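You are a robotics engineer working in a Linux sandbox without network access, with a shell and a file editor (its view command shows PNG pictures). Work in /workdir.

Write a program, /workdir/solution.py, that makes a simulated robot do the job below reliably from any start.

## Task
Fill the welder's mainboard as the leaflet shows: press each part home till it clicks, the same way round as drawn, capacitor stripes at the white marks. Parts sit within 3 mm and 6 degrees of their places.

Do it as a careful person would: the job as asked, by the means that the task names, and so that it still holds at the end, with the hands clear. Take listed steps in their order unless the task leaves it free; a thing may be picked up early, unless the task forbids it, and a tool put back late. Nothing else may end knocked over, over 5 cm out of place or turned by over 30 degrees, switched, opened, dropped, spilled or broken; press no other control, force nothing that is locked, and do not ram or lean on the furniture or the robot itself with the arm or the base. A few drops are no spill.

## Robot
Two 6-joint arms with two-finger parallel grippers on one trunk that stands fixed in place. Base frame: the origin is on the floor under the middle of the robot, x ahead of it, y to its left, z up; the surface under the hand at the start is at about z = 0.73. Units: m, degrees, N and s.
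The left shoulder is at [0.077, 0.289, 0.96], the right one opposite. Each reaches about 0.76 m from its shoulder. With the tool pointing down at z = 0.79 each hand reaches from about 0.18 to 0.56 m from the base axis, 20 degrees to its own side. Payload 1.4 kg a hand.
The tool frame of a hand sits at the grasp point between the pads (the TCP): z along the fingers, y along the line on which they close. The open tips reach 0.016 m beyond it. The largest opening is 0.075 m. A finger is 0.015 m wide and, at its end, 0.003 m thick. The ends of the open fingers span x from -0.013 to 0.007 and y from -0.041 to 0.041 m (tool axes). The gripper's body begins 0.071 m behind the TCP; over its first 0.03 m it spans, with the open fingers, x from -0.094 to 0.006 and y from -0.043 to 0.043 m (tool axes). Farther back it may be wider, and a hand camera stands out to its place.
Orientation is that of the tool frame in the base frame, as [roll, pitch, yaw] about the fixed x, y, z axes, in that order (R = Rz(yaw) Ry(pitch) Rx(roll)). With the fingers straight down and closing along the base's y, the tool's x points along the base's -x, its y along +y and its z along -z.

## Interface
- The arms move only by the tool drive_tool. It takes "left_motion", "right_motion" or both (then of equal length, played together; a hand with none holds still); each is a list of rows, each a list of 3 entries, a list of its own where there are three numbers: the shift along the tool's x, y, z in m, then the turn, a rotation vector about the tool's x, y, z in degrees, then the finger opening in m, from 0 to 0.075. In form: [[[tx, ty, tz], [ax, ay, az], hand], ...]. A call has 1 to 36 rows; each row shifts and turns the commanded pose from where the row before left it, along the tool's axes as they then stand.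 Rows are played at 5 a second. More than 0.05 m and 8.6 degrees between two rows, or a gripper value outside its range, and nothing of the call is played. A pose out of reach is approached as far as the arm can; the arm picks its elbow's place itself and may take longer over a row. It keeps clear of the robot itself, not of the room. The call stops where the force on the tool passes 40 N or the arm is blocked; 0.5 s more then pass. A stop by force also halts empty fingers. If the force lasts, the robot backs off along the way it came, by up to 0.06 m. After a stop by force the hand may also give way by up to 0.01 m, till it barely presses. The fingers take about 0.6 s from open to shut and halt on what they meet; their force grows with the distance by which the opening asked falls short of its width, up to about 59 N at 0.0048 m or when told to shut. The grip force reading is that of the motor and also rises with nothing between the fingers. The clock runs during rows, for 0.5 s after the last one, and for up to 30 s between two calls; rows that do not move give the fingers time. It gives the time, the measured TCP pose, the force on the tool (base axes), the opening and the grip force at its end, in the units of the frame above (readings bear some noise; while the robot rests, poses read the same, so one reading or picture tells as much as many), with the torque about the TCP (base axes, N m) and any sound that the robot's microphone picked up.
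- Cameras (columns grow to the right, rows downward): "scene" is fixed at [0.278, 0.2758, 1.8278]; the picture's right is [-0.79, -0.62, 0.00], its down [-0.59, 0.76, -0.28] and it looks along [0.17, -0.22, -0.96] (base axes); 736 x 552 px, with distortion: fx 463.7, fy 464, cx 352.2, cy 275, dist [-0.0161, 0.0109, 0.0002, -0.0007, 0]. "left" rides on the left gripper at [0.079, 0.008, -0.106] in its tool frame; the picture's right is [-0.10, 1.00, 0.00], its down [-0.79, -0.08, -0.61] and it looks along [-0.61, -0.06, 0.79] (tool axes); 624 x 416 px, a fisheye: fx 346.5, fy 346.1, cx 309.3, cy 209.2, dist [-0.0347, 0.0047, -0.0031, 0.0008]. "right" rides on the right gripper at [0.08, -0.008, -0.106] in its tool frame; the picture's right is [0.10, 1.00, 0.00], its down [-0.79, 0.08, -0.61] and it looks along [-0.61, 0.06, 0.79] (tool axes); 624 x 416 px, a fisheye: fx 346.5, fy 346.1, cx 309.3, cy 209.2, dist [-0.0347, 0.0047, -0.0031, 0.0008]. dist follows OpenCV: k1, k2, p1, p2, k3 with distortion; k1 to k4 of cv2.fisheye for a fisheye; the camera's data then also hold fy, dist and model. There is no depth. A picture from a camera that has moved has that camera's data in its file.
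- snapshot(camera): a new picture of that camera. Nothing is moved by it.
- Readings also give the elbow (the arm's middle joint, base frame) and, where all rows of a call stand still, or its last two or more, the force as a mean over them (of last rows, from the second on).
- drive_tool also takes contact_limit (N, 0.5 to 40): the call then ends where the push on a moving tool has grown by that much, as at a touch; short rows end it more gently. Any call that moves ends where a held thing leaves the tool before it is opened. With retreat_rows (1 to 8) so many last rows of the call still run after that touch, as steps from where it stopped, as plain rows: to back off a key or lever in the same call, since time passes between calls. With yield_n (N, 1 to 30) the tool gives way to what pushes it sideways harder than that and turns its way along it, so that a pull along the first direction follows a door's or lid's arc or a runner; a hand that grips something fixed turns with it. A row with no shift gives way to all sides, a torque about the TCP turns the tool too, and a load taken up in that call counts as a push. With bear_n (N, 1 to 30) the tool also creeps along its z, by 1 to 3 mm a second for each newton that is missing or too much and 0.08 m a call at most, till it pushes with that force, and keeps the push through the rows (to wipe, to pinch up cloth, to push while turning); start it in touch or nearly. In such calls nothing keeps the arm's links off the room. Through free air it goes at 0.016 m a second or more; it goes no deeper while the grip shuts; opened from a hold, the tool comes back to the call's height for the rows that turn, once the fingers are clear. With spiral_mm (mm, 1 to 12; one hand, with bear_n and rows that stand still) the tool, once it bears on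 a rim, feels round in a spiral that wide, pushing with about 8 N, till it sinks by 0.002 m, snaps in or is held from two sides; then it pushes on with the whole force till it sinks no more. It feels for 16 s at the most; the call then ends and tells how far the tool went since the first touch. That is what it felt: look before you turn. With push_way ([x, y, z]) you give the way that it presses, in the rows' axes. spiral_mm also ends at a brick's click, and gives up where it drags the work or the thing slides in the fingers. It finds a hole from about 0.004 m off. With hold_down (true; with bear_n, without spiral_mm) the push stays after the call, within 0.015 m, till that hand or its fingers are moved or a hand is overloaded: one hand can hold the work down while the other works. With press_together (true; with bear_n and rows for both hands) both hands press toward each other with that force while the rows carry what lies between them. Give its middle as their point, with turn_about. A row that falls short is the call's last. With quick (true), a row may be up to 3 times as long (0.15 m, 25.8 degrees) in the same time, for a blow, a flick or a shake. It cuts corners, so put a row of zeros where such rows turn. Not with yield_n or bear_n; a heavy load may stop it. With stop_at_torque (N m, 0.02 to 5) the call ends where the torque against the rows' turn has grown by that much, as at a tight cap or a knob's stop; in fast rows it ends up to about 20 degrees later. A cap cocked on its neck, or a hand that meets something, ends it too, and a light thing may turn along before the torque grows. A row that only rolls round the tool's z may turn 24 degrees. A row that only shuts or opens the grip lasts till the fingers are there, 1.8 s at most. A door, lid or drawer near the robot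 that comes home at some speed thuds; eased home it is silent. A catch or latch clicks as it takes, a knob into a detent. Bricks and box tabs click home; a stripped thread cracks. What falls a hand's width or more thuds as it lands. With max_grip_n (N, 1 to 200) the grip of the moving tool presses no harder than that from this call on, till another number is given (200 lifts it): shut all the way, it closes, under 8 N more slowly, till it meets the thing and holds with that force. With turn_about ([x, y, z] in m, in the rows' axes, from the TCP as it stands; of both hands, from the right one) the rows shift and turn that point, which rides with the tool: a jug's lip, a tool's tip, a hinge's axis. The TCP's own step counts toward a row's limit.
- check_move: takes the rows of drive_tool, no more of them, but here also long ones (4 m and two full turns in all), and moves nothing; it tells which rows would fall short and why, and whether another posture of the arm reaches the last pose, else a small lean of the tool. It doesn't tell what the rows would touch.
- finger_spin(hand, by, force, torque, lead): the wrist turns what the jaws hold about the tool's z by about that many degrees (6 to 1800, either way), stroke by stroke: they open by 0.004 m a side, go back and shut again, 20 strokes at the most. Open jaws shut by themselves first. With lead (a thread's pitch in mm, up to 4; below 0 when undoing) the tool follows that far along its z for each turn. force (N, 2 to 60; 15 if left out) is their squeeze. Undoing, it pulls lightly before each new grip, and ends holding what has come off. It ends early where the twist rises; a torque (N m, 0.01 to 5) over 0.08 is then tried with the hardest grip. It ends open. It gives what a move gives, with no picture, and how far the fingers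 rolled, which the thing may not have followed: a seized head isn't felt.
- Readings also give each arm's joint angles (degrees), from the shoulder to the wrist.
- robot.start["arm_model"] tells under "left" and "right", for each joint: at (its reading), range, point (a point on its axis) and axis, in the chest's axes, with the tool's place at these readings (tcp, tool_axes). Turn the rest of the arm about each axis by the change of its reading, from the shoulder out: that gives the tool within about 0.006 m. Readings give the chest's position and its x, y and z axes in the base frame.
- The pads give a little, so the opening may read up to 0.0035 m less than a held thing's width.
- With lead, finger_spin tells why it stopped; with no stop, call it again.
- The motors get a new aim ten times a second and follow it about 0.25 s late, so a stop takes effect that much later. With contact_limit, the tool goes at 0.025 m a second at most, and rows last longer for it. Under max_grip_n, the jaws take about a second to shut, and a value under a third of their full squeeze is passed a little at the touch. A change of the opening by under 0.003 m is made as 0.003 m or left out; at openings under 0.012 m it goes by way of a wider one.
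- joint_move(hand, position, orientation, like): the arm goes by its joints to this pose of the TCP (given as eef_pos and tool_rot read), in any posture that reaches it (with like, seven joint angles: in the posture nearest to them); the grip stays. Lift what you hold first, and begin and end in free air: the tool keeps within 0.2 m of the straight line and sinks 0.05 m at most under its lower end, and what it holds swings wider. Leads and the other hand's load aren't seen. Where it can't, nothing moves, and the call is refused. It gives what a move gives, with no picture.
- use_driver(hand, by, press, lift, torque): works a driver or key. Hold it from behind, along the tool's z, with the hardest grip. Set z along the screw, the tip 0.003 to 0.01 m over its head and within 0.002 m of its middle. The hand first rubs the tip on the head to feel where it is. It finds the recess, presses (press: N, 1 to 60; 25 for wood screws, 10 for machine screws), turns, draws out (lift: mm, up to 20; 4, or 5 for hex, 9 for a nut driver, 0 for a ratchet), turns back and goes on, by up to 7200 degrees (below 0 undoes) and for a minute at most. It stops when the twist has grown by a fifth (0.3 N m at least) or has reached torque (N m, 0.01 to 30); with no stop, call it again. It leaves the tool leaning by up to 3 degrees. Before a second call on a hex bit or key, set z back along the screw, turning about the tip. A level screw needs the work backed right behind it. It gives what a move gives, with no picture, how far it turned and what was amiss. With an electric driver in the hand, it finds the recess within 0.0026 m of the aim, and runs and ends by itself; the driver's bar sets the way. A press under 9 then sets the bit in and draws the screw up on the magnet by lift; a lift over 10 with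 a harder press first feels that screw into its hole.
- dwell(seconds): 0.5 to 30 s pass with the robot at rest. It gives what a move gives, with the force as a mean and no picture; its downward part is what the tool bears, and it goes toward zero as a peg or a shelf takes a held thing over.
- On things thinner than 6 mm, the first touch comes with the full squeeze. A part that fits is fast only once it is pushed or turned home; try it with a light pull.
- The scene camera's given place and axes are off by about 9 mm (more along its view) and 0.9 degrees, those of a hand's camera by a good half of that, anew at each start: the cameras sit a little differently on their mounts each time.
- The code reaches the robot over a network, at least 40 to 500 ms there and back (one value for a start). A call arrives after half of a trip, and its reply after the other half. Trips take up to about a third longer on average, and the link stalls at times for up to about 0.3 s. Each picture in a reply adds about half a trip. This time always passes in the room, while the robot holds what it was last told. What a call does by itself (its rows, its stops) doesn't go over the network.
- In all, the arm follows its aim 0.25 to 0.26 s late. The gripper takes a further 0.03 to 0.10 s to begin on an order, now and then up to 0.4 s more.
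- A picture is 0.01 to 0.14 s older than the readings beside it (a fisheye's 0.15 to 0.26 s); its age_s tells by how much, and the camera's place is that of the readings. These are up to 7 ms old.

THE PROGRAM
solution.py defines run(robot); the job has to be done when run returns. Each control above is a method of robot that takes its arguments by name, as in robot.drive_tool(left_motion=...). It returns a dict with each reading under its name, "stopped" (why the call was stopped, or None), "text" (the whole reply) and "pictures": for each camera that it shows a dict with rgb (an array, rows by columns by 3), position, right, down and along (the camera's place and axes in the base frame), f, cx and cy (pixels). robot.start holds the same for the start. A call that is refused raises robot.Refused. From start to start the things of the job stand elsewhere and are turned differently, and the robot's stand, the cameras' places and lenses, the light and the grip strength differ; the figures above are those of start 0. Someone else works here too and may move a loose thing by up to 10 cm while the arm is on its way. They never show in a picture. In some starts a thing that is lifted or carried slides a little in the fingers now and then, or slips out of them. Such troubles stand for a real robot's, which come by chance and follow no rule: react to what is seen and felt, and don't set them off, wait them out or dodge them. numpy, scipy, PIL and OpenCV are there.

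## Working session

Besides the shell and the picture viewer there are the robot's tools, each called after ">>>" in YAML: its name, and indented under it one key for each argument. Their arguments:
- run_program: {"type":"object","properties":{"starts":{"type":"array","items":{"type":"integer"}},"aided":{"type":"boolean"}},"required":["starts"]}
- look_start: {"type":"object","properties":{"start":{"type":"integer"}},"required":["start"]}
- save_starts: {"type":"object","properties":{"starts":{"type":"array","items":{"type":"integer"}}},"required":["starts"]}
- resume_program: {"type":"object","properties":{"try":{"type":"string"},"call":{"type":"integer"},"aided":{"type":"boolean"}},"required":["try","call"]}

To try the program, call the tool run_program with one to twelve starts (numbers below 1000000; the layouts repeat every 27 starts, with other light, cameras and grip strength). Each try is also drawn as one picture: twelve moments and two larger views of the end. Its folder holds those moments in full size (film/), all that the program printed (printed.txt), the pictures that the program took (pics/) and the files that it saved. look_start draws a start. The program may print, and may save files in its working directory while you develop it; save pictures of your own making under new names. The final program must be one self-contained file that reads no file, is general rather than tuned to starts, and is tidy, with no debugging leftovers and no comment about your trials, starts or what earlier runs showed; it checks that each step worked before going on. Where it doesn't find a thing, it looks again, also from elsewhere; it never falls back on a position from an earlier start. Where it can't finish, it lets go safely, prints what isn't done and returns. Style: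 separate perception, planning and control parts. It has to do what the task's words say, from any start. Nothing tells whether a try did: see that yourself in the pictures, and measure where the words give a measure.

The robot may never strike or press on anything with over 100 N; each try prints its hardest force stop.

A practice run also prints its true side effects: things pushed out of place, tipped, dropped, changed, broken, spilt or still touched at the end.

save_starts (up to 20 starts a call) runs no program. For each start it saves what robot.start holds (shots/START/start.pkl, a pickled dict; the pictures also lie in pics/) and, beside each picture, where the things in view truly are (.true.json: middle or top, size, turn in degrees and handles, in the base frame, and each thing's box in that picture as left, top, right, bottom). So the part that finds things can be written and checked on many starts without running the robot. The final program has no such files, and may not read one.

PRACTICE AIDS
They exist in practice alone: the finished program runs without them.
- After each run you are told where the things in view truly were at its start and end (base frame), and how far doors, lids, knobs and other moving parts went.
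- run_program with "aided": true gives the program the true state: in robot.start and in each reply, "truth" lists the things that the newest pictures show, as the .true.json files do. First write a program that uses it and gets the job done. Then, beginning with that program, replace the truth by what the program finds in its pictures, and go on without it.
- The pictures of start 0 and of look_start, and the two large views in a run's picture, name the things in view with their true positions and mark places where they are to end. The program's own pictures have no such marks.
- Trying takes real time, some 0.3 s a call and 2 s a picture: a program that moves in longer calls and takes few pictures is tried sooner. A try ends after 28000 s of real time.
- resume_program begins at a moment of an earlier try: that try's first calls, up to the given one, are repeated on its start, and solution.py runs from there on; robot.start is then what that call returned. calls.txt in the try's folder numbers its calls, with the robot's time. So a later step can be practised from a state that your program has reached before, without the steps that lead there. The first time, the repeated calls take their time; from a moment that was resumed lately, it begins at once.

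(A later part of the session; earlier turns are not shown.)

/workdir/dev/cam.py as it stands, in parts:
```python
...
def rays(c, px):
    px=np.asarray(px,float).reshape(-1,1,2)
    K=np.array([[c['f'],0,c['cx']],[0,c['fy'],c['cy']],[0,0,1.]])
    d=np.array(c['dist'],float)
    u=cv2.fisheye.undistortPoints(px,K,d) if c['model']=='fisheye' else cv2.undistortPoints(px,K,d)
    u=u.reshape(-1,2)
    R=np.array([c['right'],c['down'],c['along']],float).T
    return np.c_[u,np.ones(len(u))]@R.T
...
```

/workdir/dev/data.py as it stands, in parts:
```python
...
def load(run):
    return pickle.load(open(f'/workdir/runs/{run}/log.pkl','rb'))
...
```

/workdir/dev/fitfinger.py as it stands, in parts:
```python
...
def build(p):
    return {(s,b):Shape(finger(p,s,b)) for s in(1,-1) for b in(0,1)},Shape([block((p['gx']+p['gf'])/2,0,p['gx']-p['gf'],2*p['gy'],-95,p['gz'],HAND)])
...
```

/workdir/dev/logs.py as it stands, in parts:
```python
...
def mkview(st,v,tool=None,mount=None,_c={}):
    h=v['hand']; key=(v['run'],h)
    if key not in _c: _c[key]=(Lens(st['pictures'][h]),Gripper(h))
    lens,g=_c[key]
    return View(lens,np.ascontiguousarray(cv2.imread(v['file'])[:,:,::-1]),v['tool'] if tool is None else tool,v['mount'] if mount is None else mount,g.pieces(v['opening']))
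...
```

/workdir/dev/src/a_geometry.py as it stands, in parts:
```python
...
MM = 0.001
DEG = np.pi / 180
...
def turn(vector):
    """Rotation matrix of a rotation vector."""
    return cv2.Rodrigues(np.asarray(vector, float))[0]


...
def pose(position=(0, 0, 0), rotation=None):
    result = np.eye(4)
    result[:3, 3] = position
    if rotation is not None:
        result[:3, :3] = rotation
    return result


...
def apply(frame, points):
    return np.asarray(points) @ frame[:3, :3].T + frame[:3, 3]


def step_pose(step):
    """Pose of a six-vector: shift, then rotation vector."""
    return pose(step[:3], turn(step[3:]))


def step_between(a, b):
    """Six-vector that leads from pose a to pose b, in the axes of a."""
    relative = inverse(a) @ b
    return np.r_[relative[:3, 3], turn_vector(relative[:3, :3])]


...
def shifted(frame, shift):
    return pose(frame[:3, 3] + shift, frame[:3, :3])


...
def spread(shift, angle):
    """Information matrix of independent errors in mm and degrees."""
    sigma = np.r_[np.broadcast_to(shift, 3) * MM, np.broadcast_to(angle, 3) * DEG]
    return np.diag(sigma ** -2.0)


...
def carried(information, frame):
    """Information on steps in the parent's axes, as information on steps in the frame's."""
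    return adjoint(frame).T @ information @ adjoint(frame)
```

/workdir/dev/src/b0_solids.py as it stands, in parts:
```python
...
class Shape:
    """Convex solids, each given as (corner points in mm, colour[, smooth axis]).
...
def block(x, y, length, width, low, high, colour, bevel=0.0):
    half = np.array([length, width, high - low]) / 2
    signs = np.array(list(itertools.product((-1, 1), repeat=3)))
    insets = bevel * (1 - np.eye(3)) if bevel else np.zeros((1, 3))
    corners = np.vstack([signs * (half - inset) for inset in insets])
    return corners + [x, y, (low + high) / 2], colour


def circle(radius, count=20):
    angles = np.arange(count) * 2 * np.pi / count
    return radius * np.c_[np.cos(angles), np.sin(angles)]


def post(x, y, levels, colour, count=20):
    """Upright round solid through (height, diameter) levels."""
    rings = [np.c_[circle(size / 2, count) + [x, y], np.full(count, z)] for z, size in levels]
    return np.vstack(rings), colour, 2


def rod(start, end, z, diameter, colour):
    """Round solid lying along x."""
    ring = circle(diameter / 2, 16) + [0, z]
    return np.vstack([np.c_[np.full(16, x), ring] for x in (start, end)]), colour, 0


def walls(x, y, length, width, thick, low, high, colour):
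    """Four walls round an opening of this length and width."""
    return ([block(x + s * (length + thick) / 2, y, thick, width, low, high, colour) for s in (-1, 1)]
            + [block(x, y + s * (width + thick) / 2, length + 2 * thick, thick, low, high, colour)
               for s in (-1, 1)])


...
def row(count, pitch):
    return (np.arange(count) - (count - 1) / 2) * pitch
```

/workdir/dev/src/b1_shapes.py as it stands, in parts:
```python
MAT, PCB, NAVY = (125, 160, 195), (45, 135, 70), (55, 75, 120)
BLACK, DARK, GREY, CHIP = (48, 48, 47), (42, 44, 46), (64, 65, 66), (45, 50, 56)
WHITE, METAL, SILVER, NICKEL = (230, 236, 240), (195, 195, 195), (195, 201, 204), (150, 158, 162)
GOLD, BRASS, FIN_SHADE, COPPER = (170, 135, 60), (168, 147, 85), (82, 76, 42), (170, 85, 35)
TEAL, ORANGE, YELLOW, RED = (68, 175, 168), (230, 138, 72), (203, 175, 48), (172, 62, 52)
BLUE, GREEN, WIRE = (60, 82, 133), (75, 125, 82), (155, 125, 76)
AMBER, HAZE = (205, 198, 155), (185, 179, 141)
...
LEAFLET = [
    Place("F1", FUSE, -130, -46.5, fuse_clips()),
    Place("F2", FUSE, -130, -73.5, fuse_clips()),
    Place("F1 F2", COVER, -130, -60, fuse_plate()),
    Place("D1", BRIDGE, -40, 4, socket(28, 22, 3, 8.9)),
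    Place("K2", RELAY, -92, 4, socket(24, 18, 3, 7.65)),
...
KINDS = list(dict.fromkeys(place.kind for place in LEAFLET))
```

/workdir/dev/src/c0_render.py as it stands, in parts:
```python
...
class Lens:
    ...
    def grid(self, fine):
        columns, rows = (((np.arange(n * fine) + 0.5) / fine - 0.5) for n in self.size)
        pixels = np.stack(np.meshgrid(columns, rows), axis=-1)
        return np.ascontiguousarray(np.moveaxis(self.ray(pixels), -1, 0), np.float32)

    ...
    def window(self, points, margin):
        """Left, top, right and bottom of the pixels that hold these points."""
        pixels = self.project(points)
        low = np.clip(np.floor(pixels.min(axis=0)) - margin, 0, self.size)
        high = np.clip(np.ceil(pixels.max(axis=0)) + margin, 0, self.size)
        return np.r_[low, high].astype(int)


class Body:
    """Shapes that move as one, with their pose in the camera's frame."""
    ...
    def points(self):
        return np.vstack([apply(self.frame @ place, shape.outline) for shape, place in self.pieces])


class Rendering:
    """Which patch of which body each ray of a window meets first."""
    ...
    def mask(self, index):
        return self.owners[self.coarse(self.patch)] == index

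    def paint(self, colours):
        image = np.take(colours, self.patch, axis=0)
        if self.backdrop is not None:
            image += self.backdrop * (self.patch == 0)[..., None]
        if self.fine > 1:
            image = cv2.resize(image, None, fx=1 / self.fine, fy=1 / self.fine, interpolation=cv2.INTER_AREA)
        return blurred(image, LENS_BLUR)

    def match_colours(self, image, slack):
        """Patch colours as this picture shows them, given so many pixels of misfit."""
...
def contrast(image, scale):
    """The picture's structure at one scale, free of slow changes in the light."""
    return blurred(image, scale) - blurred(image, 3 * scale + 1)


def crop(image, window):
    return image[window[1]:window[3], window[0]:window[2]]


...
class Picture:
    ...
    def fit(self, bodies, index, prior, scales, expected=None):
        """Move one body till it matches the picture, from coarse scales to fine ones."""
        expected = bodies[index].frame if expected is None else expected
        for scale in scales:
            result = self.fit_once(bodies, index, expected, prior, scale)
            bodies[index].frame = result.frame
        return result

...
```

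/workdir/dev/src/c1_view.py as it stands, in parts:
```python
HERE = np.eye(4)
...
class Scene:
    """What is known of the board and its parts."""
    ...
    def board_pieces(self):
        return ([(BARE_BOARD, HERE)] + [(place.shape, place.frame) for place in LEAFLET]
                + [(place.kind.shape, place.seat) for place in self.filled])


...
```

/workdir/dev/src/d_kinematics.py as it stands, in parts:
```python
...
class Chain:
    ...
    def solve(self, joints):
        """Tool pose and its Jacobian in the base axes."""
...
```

```bash
cd /workdir/dev; cat > pm.py <<'E'
from tr import *
def pfoot(p,n): return [block(0,0,p['fl'],p['fw'],0,p['fh'],DARK)]+[block(x,0,3,p['fw']+.3,p['p0'],p['p1'],MAT) for x in row(n,p['pp']/max(n-1,1))]
def F(fl,fw,**k): return {**dict(fl=fl,fw=fw,fh=6,p0=.3,p1=4,pp=.64*fl),**k}
def cap(p):
    D,H=p['D'],p['H']; a=np.linspace(-1,1,4)*np.arcsin(p['sw']/D)
    st=[(r*np.sin(t),-r*np.cos(t),z) for t in a for r,z in((D/2+.25,p['s0']),(D/2+.25,H-p['b']),(D/2-p['b'],H+.15),(p['d']/2,H+.15),(p['d']/2,p['s0']))]
    return [post(0,0,[(0,D-2*p['b0']),(p['b0'],D),(H-p['b'],D),(H,D-2*p['b'])],BLUE,28),post(0,0,[(H-1,p['d']),(H+.1,p['d'])],SILVER,24),(st,WHITE,2)]
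def trafo(p): return pfoot(p,4)+[block(0,0,p['L'],p['W'],p['fh'],p['ph'],DARK),block(0,0,p['cl'],p['cw'],p['ph'],p['H'],GREY),block(0,0,p['yl'],p['yw'],p['y0'],p['y1'],YELLOW,p['yb'])]
def pchoke(n):
  def make(p):
    o=pfoot(p,3)+[block(0,0,p['L'],p['W'],p['fh'],p['ph'],DARK)]; c=circle(1,8)@turn([0,0,np.pi/8])[:2,:2]
    ring=lambda t,r,w,s=0:np.c_[(p['R']+r*c[:,0])*np.sin(t)+s*np.cos(t),w*c[:,1],p['zc']-(p['R']+r*c[:,0])*np.cos(t)+s*np.sin(t)]
    for k in range(12): o.append((np.vstack([ring(2*np.pi*(k+j)/12,p['r'],p['w']) for j in(0,1)]),GREEN,1))
    for t in np.linspace(p['gap']/18,2*np.pi-p['gap']/18,n): o.append((np.vstack([ring(t,p['wr'],p['ww'],s*p['wt']/2) for s in(-1,1)]),COPPER,1))
    return o
  return make
def prelay(p): return pfoot(p,3)+[block(0,0,p['L'],p['W'],p['fh'],p['H'],WHITE,p['b'])]
def diode(p): return pfoot(p,3)+[block(0,0,p['L'],p['W'],p['fh'],p['bh'],DARK,p['b']),block(0,0,p['tl'],p['tw'],p['bh']-1,p['H'],SILVER),post(0,0,[(p['H']-1,p['sd']),(p['H']+p['sh'],p['sd']-2)],NICKEL,10)]
def sink(p):
    H=p['H']; o=walls(0,0,p['il'],p['iw'],p['t'],0,H,BRASS)
    for s in(-1,1):
        o+=[block(x,s*(p['W']/2+p['iw']/2+p['t'])/2,p['ft'],p['W']/2-p['iw']/2-p['t'],0,H,BRASS) for x in row(4,p['px'])]
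        o+=[block(s*(p['L']/2+p['il']/2+p['t'])/2,y,p['L']/2-p['il']/2-p['t'],p['ft'],0,H,BRASS) for y in row(3,p['py'])]
    return o
def card(p): return pfoot(p,6)+[block(0,0,p['bl'],p['bw'],p['fh'],p['ph'],DARK),block(0,p['cy'],p['L'],p['ct'],p['ph'],p['H'],RED),
    block(p['yx'],(p['cy']+p['yf'])/2,p['yl'],p['cy']-p['yf'],p['y0'],p['y1'],YELLOW,1)]+[block(p['kx'],(p['cy']+p['kf'])/2,p['kl'],p['cy']-p['kf'],z-p['kh']/2,z+p['kh']/2,CHIP) for z in(p['k0'],p['k1'])]
def pfuse(p): return [rod(-p['bl']/2,p['bl']/2,5,p['d'],WHITE)]+[rod(s*p['bl']/2,s*p['L']/2,5,p['D'],NICKEL)[:2] for s in(-1,1)]
def pcover(p): return walls(0,0,p['L']-2*p['t'],p['W']-2*p['t'],p['t'],0,p['H'],AMBER)+[block(0,0,p['L']-2*p['t'],p['W']-2*p['t'],p['H']-2,p['H'],HAZE)]
def snub(p): return pfoot(p,4)+[block(0,0,p['L'],p['W'],p['fh'],p['H'],YELLOW,p['b'])]
def term(n,col):
    return lambda p:pfoot(p,n)+[block(0,0,p['L'],p['W'],p['fh'],p['H'],col,p['b'])]+[s for x in row(n,p['sp']) for s in(post(x,p['sy'],[(p['H']-1,p['sd']),(p['H']+p['sh'],p['sd']-1.5)],SILVER,10),block(x,-p['W']/2,p['hw'],.4,p['h0'],p['h1'],CHIP))]
T=dict(W=19,H=23,b=1.2,sp=10.2,sy=2.7,sd=6,sh=1.2,hw=6.6,h0=8.5,h1=15.5)
PARTS={'capacitor':(cap,dict(D=35,H=50,b=.8,b0=.4,d=28,sw=13.7,s0=.8),'D H'),
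'transformer':(trafo,F(38,30,L=44,W=36,ph=8,cl=43,cw=15,H=43,yl=27,yw=34,y0=13,y1=39,yb=4),'L'),
'choke':(pchoke(25),F(30,16,L=36,W=22,ph=8,R=12.2,r=5.5,w=5.8,zc=27.5,gap=9.5,wr=6.8,ww=7.2,wt=1.7),''),
'relay':(prelay,F(24,18,L=30,W=24,H=34,b=1),'L'),
'diode bridge':(diode,F(28,22,L=34,W=28,bh=17.5,b=1.5,tl=30,tw=24,H=18,sd=7,sh=1.2),'L'),
'heat sink':(sink,dict(H=36,L=32,W=20,il=16.8,iw=5.8,t=2.8,ft=1.5,px=7,py=5),'H'),
'gate card':(card,F(48,11,bl=52,bw=13,ph=10,cy=2.7,L=54,ct=2,H=44,yx=-12,yl=18,yf=-5,y0=13,y1=29,kx=13,kl=18,kf=-1,kh=8,k0=17,k1=29),'L'),
'fuse':(pfuse,dict(bl=20,L=38,d=9.6,D=10),'L'),
'fuse cover':(pcover,dict(L=56,W=54,t=2.5,H=23.5),'L'),
'snubber':(snub,F(34,13,L=40,W=19,H=34,b=1.8),'L'),
'four-way terminal':(term(4,TEAL),F(38,13,fh=5,L=43,**T),'L'),
'two-way terminal':(term(2,ORANGE),F(18,13,fh=5,L=23,**T),'L')}
import os
def params():
    return {k:{**v[1],**(pickle.load(open(f'pp/{k}.pkl','rb'))[0] if os.path.exists(f'pp/{k}.pkl') else {})} for k,v in PARTS.items()}
def pstep(build,p,groups,keys,h=0.25,sig=1.5,p0=None,scale=0.8,fine=3,gain=1.3,dr=1):
    n=len(keys); H=np.eye(n)/sig**2; g=np.array([(p0[k]-p[k])/sig**2 for k in keys])
    base=build(p); var=[[build({**p,k:p[k]+s*h}) for s in(1,-1)] for k in keys]; cost=0;N=0; back=[]
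    for G in groups:
        frame=G['frame']; pic=G['pic']; mk=G['mk']; m_=n+(6 if G['prior'] is not None else 0)
        if fine not in pic.lens.rays: pic.lens.rays[fine]=pic.lens.grid(fine)
        b=mk(base,frame); w=pic.lens.window(b[0].points(),8)
        if (w[2:]-w[:2]).min()<14: continue
        v=Rendering(pic.lens,b,w,pic.up,fine); im=crop(pic.image,w); cols=v.match_colours(im,scale+.2); m=contrast(v.paint(cols),scale)
        near=cv2.dilate(v.mask(0).astype(np.uint8),np.ones((int(2*scale+3)|1,)*2,np.uint8))>0
        near[:2]=near[-2:]=False;near[:,:2]=near[:,-2:]=False
        if near.sum()<50: continue
        rest=Rendering(pic.lens,b[1:],w,pic.up,fine); k0=len(cols)-len(rest.colours)
        def img(model,f):
            u=Rendering(pic.lens,mk(model,f)[:1],w,pic.up,fine); u.backdrop=v.backdrop
            if len(u.colours)!=k0+1: return None
            hid=rest.nearness>u.nearness; u.patch[hid]=rest.patch[hid]+k0
            return contrast(u.paint(cols),scale)[near]
        r=(contrast(im,scale)-m)[near]; J=[]
        for a,b in var:
            ma,mb=img(a,frame),img(b,frame); J.append(np.zeros_like(r) if ma is None or mb is None else (ma-mb)/(2*h))
        for i in range(m_-n):
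            d=np.zeros(6); d[i]=h*MM if i<3 else dr*DEG
            J.append((img(base,frame@step_pose(d))-img(base,frame@step_pose(-d)))/(2*d[i]))
        J=np.stack(J,-1); wt=1/(9+(r**2).sum(1)*.3+0.05*(m[near]**2).sum(1))/12/scale**2
        Jw=(J*wt[:,None,None]).reshape(-1,m_); h_=Jw.T@J.reshape(-1,m_); g_=Jw.T@r.ravel()
        G['cost']=np.log1p((r**2).sum(1)/30).mean(); cost+=G['cost']*len(r);N+=len(r)
        if m_>n:
            pr=G['prior']; g6=g_[n:]-pr@step_between(G['expected'],frame); B=np.linalg.inv(h_[n:,n:]+pr); back.append((G,B,g6,h_[n:,:n]))
            g_=g_[:n]-h_[:n,n:]@B@g6; h_=h_[:n,:n]-h_[:n,n:]@B@h_[n:,:n]
        H+=h_; g+=g_
    d=np.clip(np.linalg.solve(H,g),-2*scale,2*scale) if n else np.zeros(0); sd=np.sqrt(np.diag(np.linalg.inv(H))) if n else []
    for G,B,g6,C in back: G['frame']=G['frame']@step_pose(gain*B@(g6-C@d))
    return {**p,**{k:p[k]+gain*x for k,x in zip(keys,d)}},dict(zip(keys,sd)),cost/max(N,1)
def fmt(p,sd=None): return ' '.join(f"{k}={v:.2f}"+(f"~{sd[k]:.1f}" if sd and k in sd and sd[k]>.2 else '') for k,v in p.items())
_st={}
def groups(name,most=22):
    kind=[k for k in KINDS if k.name==name][0]; A=pickle.load(open('pv.pkl','rb'))[name]; G=[]
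    A=[a for a in A if a['board'] is None or 'grip' in a['v']]
    A=sorted(A,key=lambda a:a['dist'])
    hand=[a for a in A if a['board'] is not None]; tab=[a for a in A if a['board'] is None]
    A=tab[::len(tab)//14+1]+hand[::len(hand)//9+1]
    for a in A:
        v=a['v']
        if v['run'] not in _st: _st[v['run']]=load(v['run'])[0]
        w=mkview(_st[v['run']],v); rest=[w.hand]; frame=a['frame'].copy(); prior=spread(6,(1.5,1.5,5))
        if a['board'] is not None:
            sc=Scene(); sc.filled=[LEAFLET[i] for i in a['filled']]; rest.append(Body(sc.board_pieces(),a['board'])); prior=spread(6,4)
            if a['truth']:
                frame=shifted(frame,a['truth']['incam']-apply(frame,kind.middle)); prior=carried(spread(.5,4),pose(-kind.middle))
        G.append(dict(frame=frame,expected=frame,prior=prior,pic=w,mk=lambda M,f,rest=rest:[Body([(M,HERE)],f)]+rest,a=a))
    return G
if __name__=='__main__':
    os.makedirs('pp',exist_ok=True)
    for k in PARTS:
        if len(sys.argv)>2 and not any(a==k for a in sys.argv[2:]): continue
        make,p0,fix=PARTS[k]; p=dict(p0); G=groups(k); keys=[j for j in p if j not in fix.split()]
        S=Shape(make(p))
        for g in G:
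            b=g['mk'](S,g['frame']); g['frame']=g['pic'].fit(b,0,g['prior'],(3,2,1.5,1,1),g['expected']).frame
        for it in range(int(sys.argv[1])):
            p,sd,c=pstep(lambda p:Shape(make(p)),p,G,keys,p0=p0,scale=1.2 if it<2 else .8,gain=1.4)
            if it==2: m=np.median([g.get('cost',9) for g in G]); G=[g for g in G if g.get('cost',9)<1.5*m]
        print(k,len(G),round(c,2),fmt(p,sd),flush=True)
        pickle.dump((p,[(g['a'],g['frame']) for g in G]),open(f'pp/{k}.pkl','wb'))
E
export OMP_NUM_THREADS=1; (time python3 pm.py 7 fuse 'diode bridge' relay 'four-way terminal' 'two-way terminal' snubber 'fuse cover' capacitor > /tmp/p1.txt 2>&1) & (python3 pm.py 7 'heat sink' 'gate card' transformer choke > /tmp/p2.txt 2>&1); wait; cat /tmp/p1.txt /tmp/p2.txt
```

```text
capacitor 17 0.66 D=35.00 H=50.00 b=0.28 b0=0.24 d=28.09 sw=13.56 s0=0.84
relay 13 0.95 fl=24.04 fw=17.55 fh=4.87 p0=0.43 p1=2.85 pp=15.20 L=30.00 W=24.30 H=32.78 b=0.97
diode bridge 15 0.84 fl=28.32 fw=20.71 fh=5.12 p0=0.30 p1=3.87 pp=18.19 L=34.00 W=27.89 bh=19.23 b=2.24 tl=28.42 tw=22.55 H=19.44 sd=8.42 sh=0.84
fuse 5 2.26 bl=20.31 L=38.00 d=9.46 D=9.43
fuse cover 11 0.72 L=56.00 W=54.80 t=3.09 H=21.41
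snubber 15 0.99 fl=34.13 fw=13.09 fh=4.67 p0=0.44 p1=4.10 pp=21.75 L=40.00 W=18.22 H=33.62 b=1.67
four-way terminal 11 0.82 fl=37.76 fw=12.45 fh=3.93 p0=0.59 p1=2.41 pp=24.21 L=43.00 W=18.81 H=23.56 b=1.68 sp=10.01 sy=2.94 sd=7.04 sh=0.11 hw=6.73 h0=8.44 h1=16.00
two-way terminal 7 1.0 fl=18.00 fw=13.26 fh=3.79 p0=0.51 p1=4.00~1.5 pp=11.49 L=23.00 W=18.92 H=22.80 b=1.37 sp=9.95 sy=3.02 sd=6.84 sh=0.28 hw=6.72 h0=8.03 h1=15.56
transformer 13 0.8 fl=38.11 fw=30.09 fh=4.63 p0=0.49 p1=3.74 pp=24.41 L=44.00 W=33.77 ph=7.86 cl=43.63 cw=15.16 H=41.94 yl=27.39 yw=34.77 y0=11.81 y1=38.13 yb=3.92
choke 16 1.7 fl=30.61 fw=16.05 fh=5.54 p0=0.55 p1=3.76 pp=19.67 L=36.43 W=21.43 ph=7.36 R=11.72 r=6.58 w=6.41 zc=27.05 gap=9.51 wr=6.56 ww=7.04 wt=2.03
heat sink 16 0.96 H=36.00 L=32.16 W=20.50 il=16.96 iw=5.82 t=2.93 ft=1.57 px=7.04 py=5.02
gate card 10 0.65 fl=47.92 fw=10.77 fh=5.59 p0=0.41 p1=4.46 pp=30.68 bl=51.32 bw=12.69 ph=9.83 cy=3.00 L=54.00 ct=1.57 H=43.29 yx=-12.51 yl=18.13 yf=-3.83 y0=11.88 y1=28.72 kx=13.01 kl=18.05 kf=-0.89 kh=8.67 k0=16.81 k1=28.54
real	3m47.852s
user	3m14.178s
sys	0m5.792s
```

```bash
cd /workdir; ls dev dev/src; wc -l dev/src/*.py
```

```text
dev:
ba.pkl
ba.py
base_explore.py
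boardP.pkl
boardviews.py
cam.py
data.py
errfit.py
exp1.py
exp2.py
exp3.py
exp4.py
exp5.py
fake.py
ff2.py
ff3.py
ff3.txt
fingerFR.pkl
fingerP.pkl
fingerP2.pkl
fitboard.py
fitboard.txt
fitfinger.py
fitparts.py
fr.py
handm.py
he006.pkl
keys.py
kin.py
lay0.pkl
lay1.pkl
lay2.pkl
lay3.pkl
lay4.pkl
lay5.pkl
leaf.py
lib.py
log.py
logs.py
mk.sh
models.py
ortho.png
ortho.py
ov.py
pairs.pkl
partP.pkl
partV.pkl
partm.py
partviews.py
partzoom.py
pfit.py
pl1.py
pm.py
pp
pv.pkl
pv.py
sfm.py
src
sv.pkl
sv1.py
sv2.py
sv3.py
sv4.py
sv5.py
sv6.py
t1.py
t2.py
t3.py
t4.py
t5.py
t6.py
tr.py

dev/src:
a_geometry.py
b0_solids.py
b1_shapes.py
c0_render.py
c1_view.py
d_kinematics.py
e_planning.py
f_control.py
g_job.py
  104 dev/src/a_geometry.py
   93 dev/src/b0_solids.py
  217 dev/src/b1_shapes.py
  260 dev/src/c0_render.py
  323 dev/src/c1_view.py
  121 dev/src/d_kinematics.py
  154 dev/src/e_planning.py
  208 dev/src/f_control.py
  213 dev/src/g_job.py
 1693 total
```

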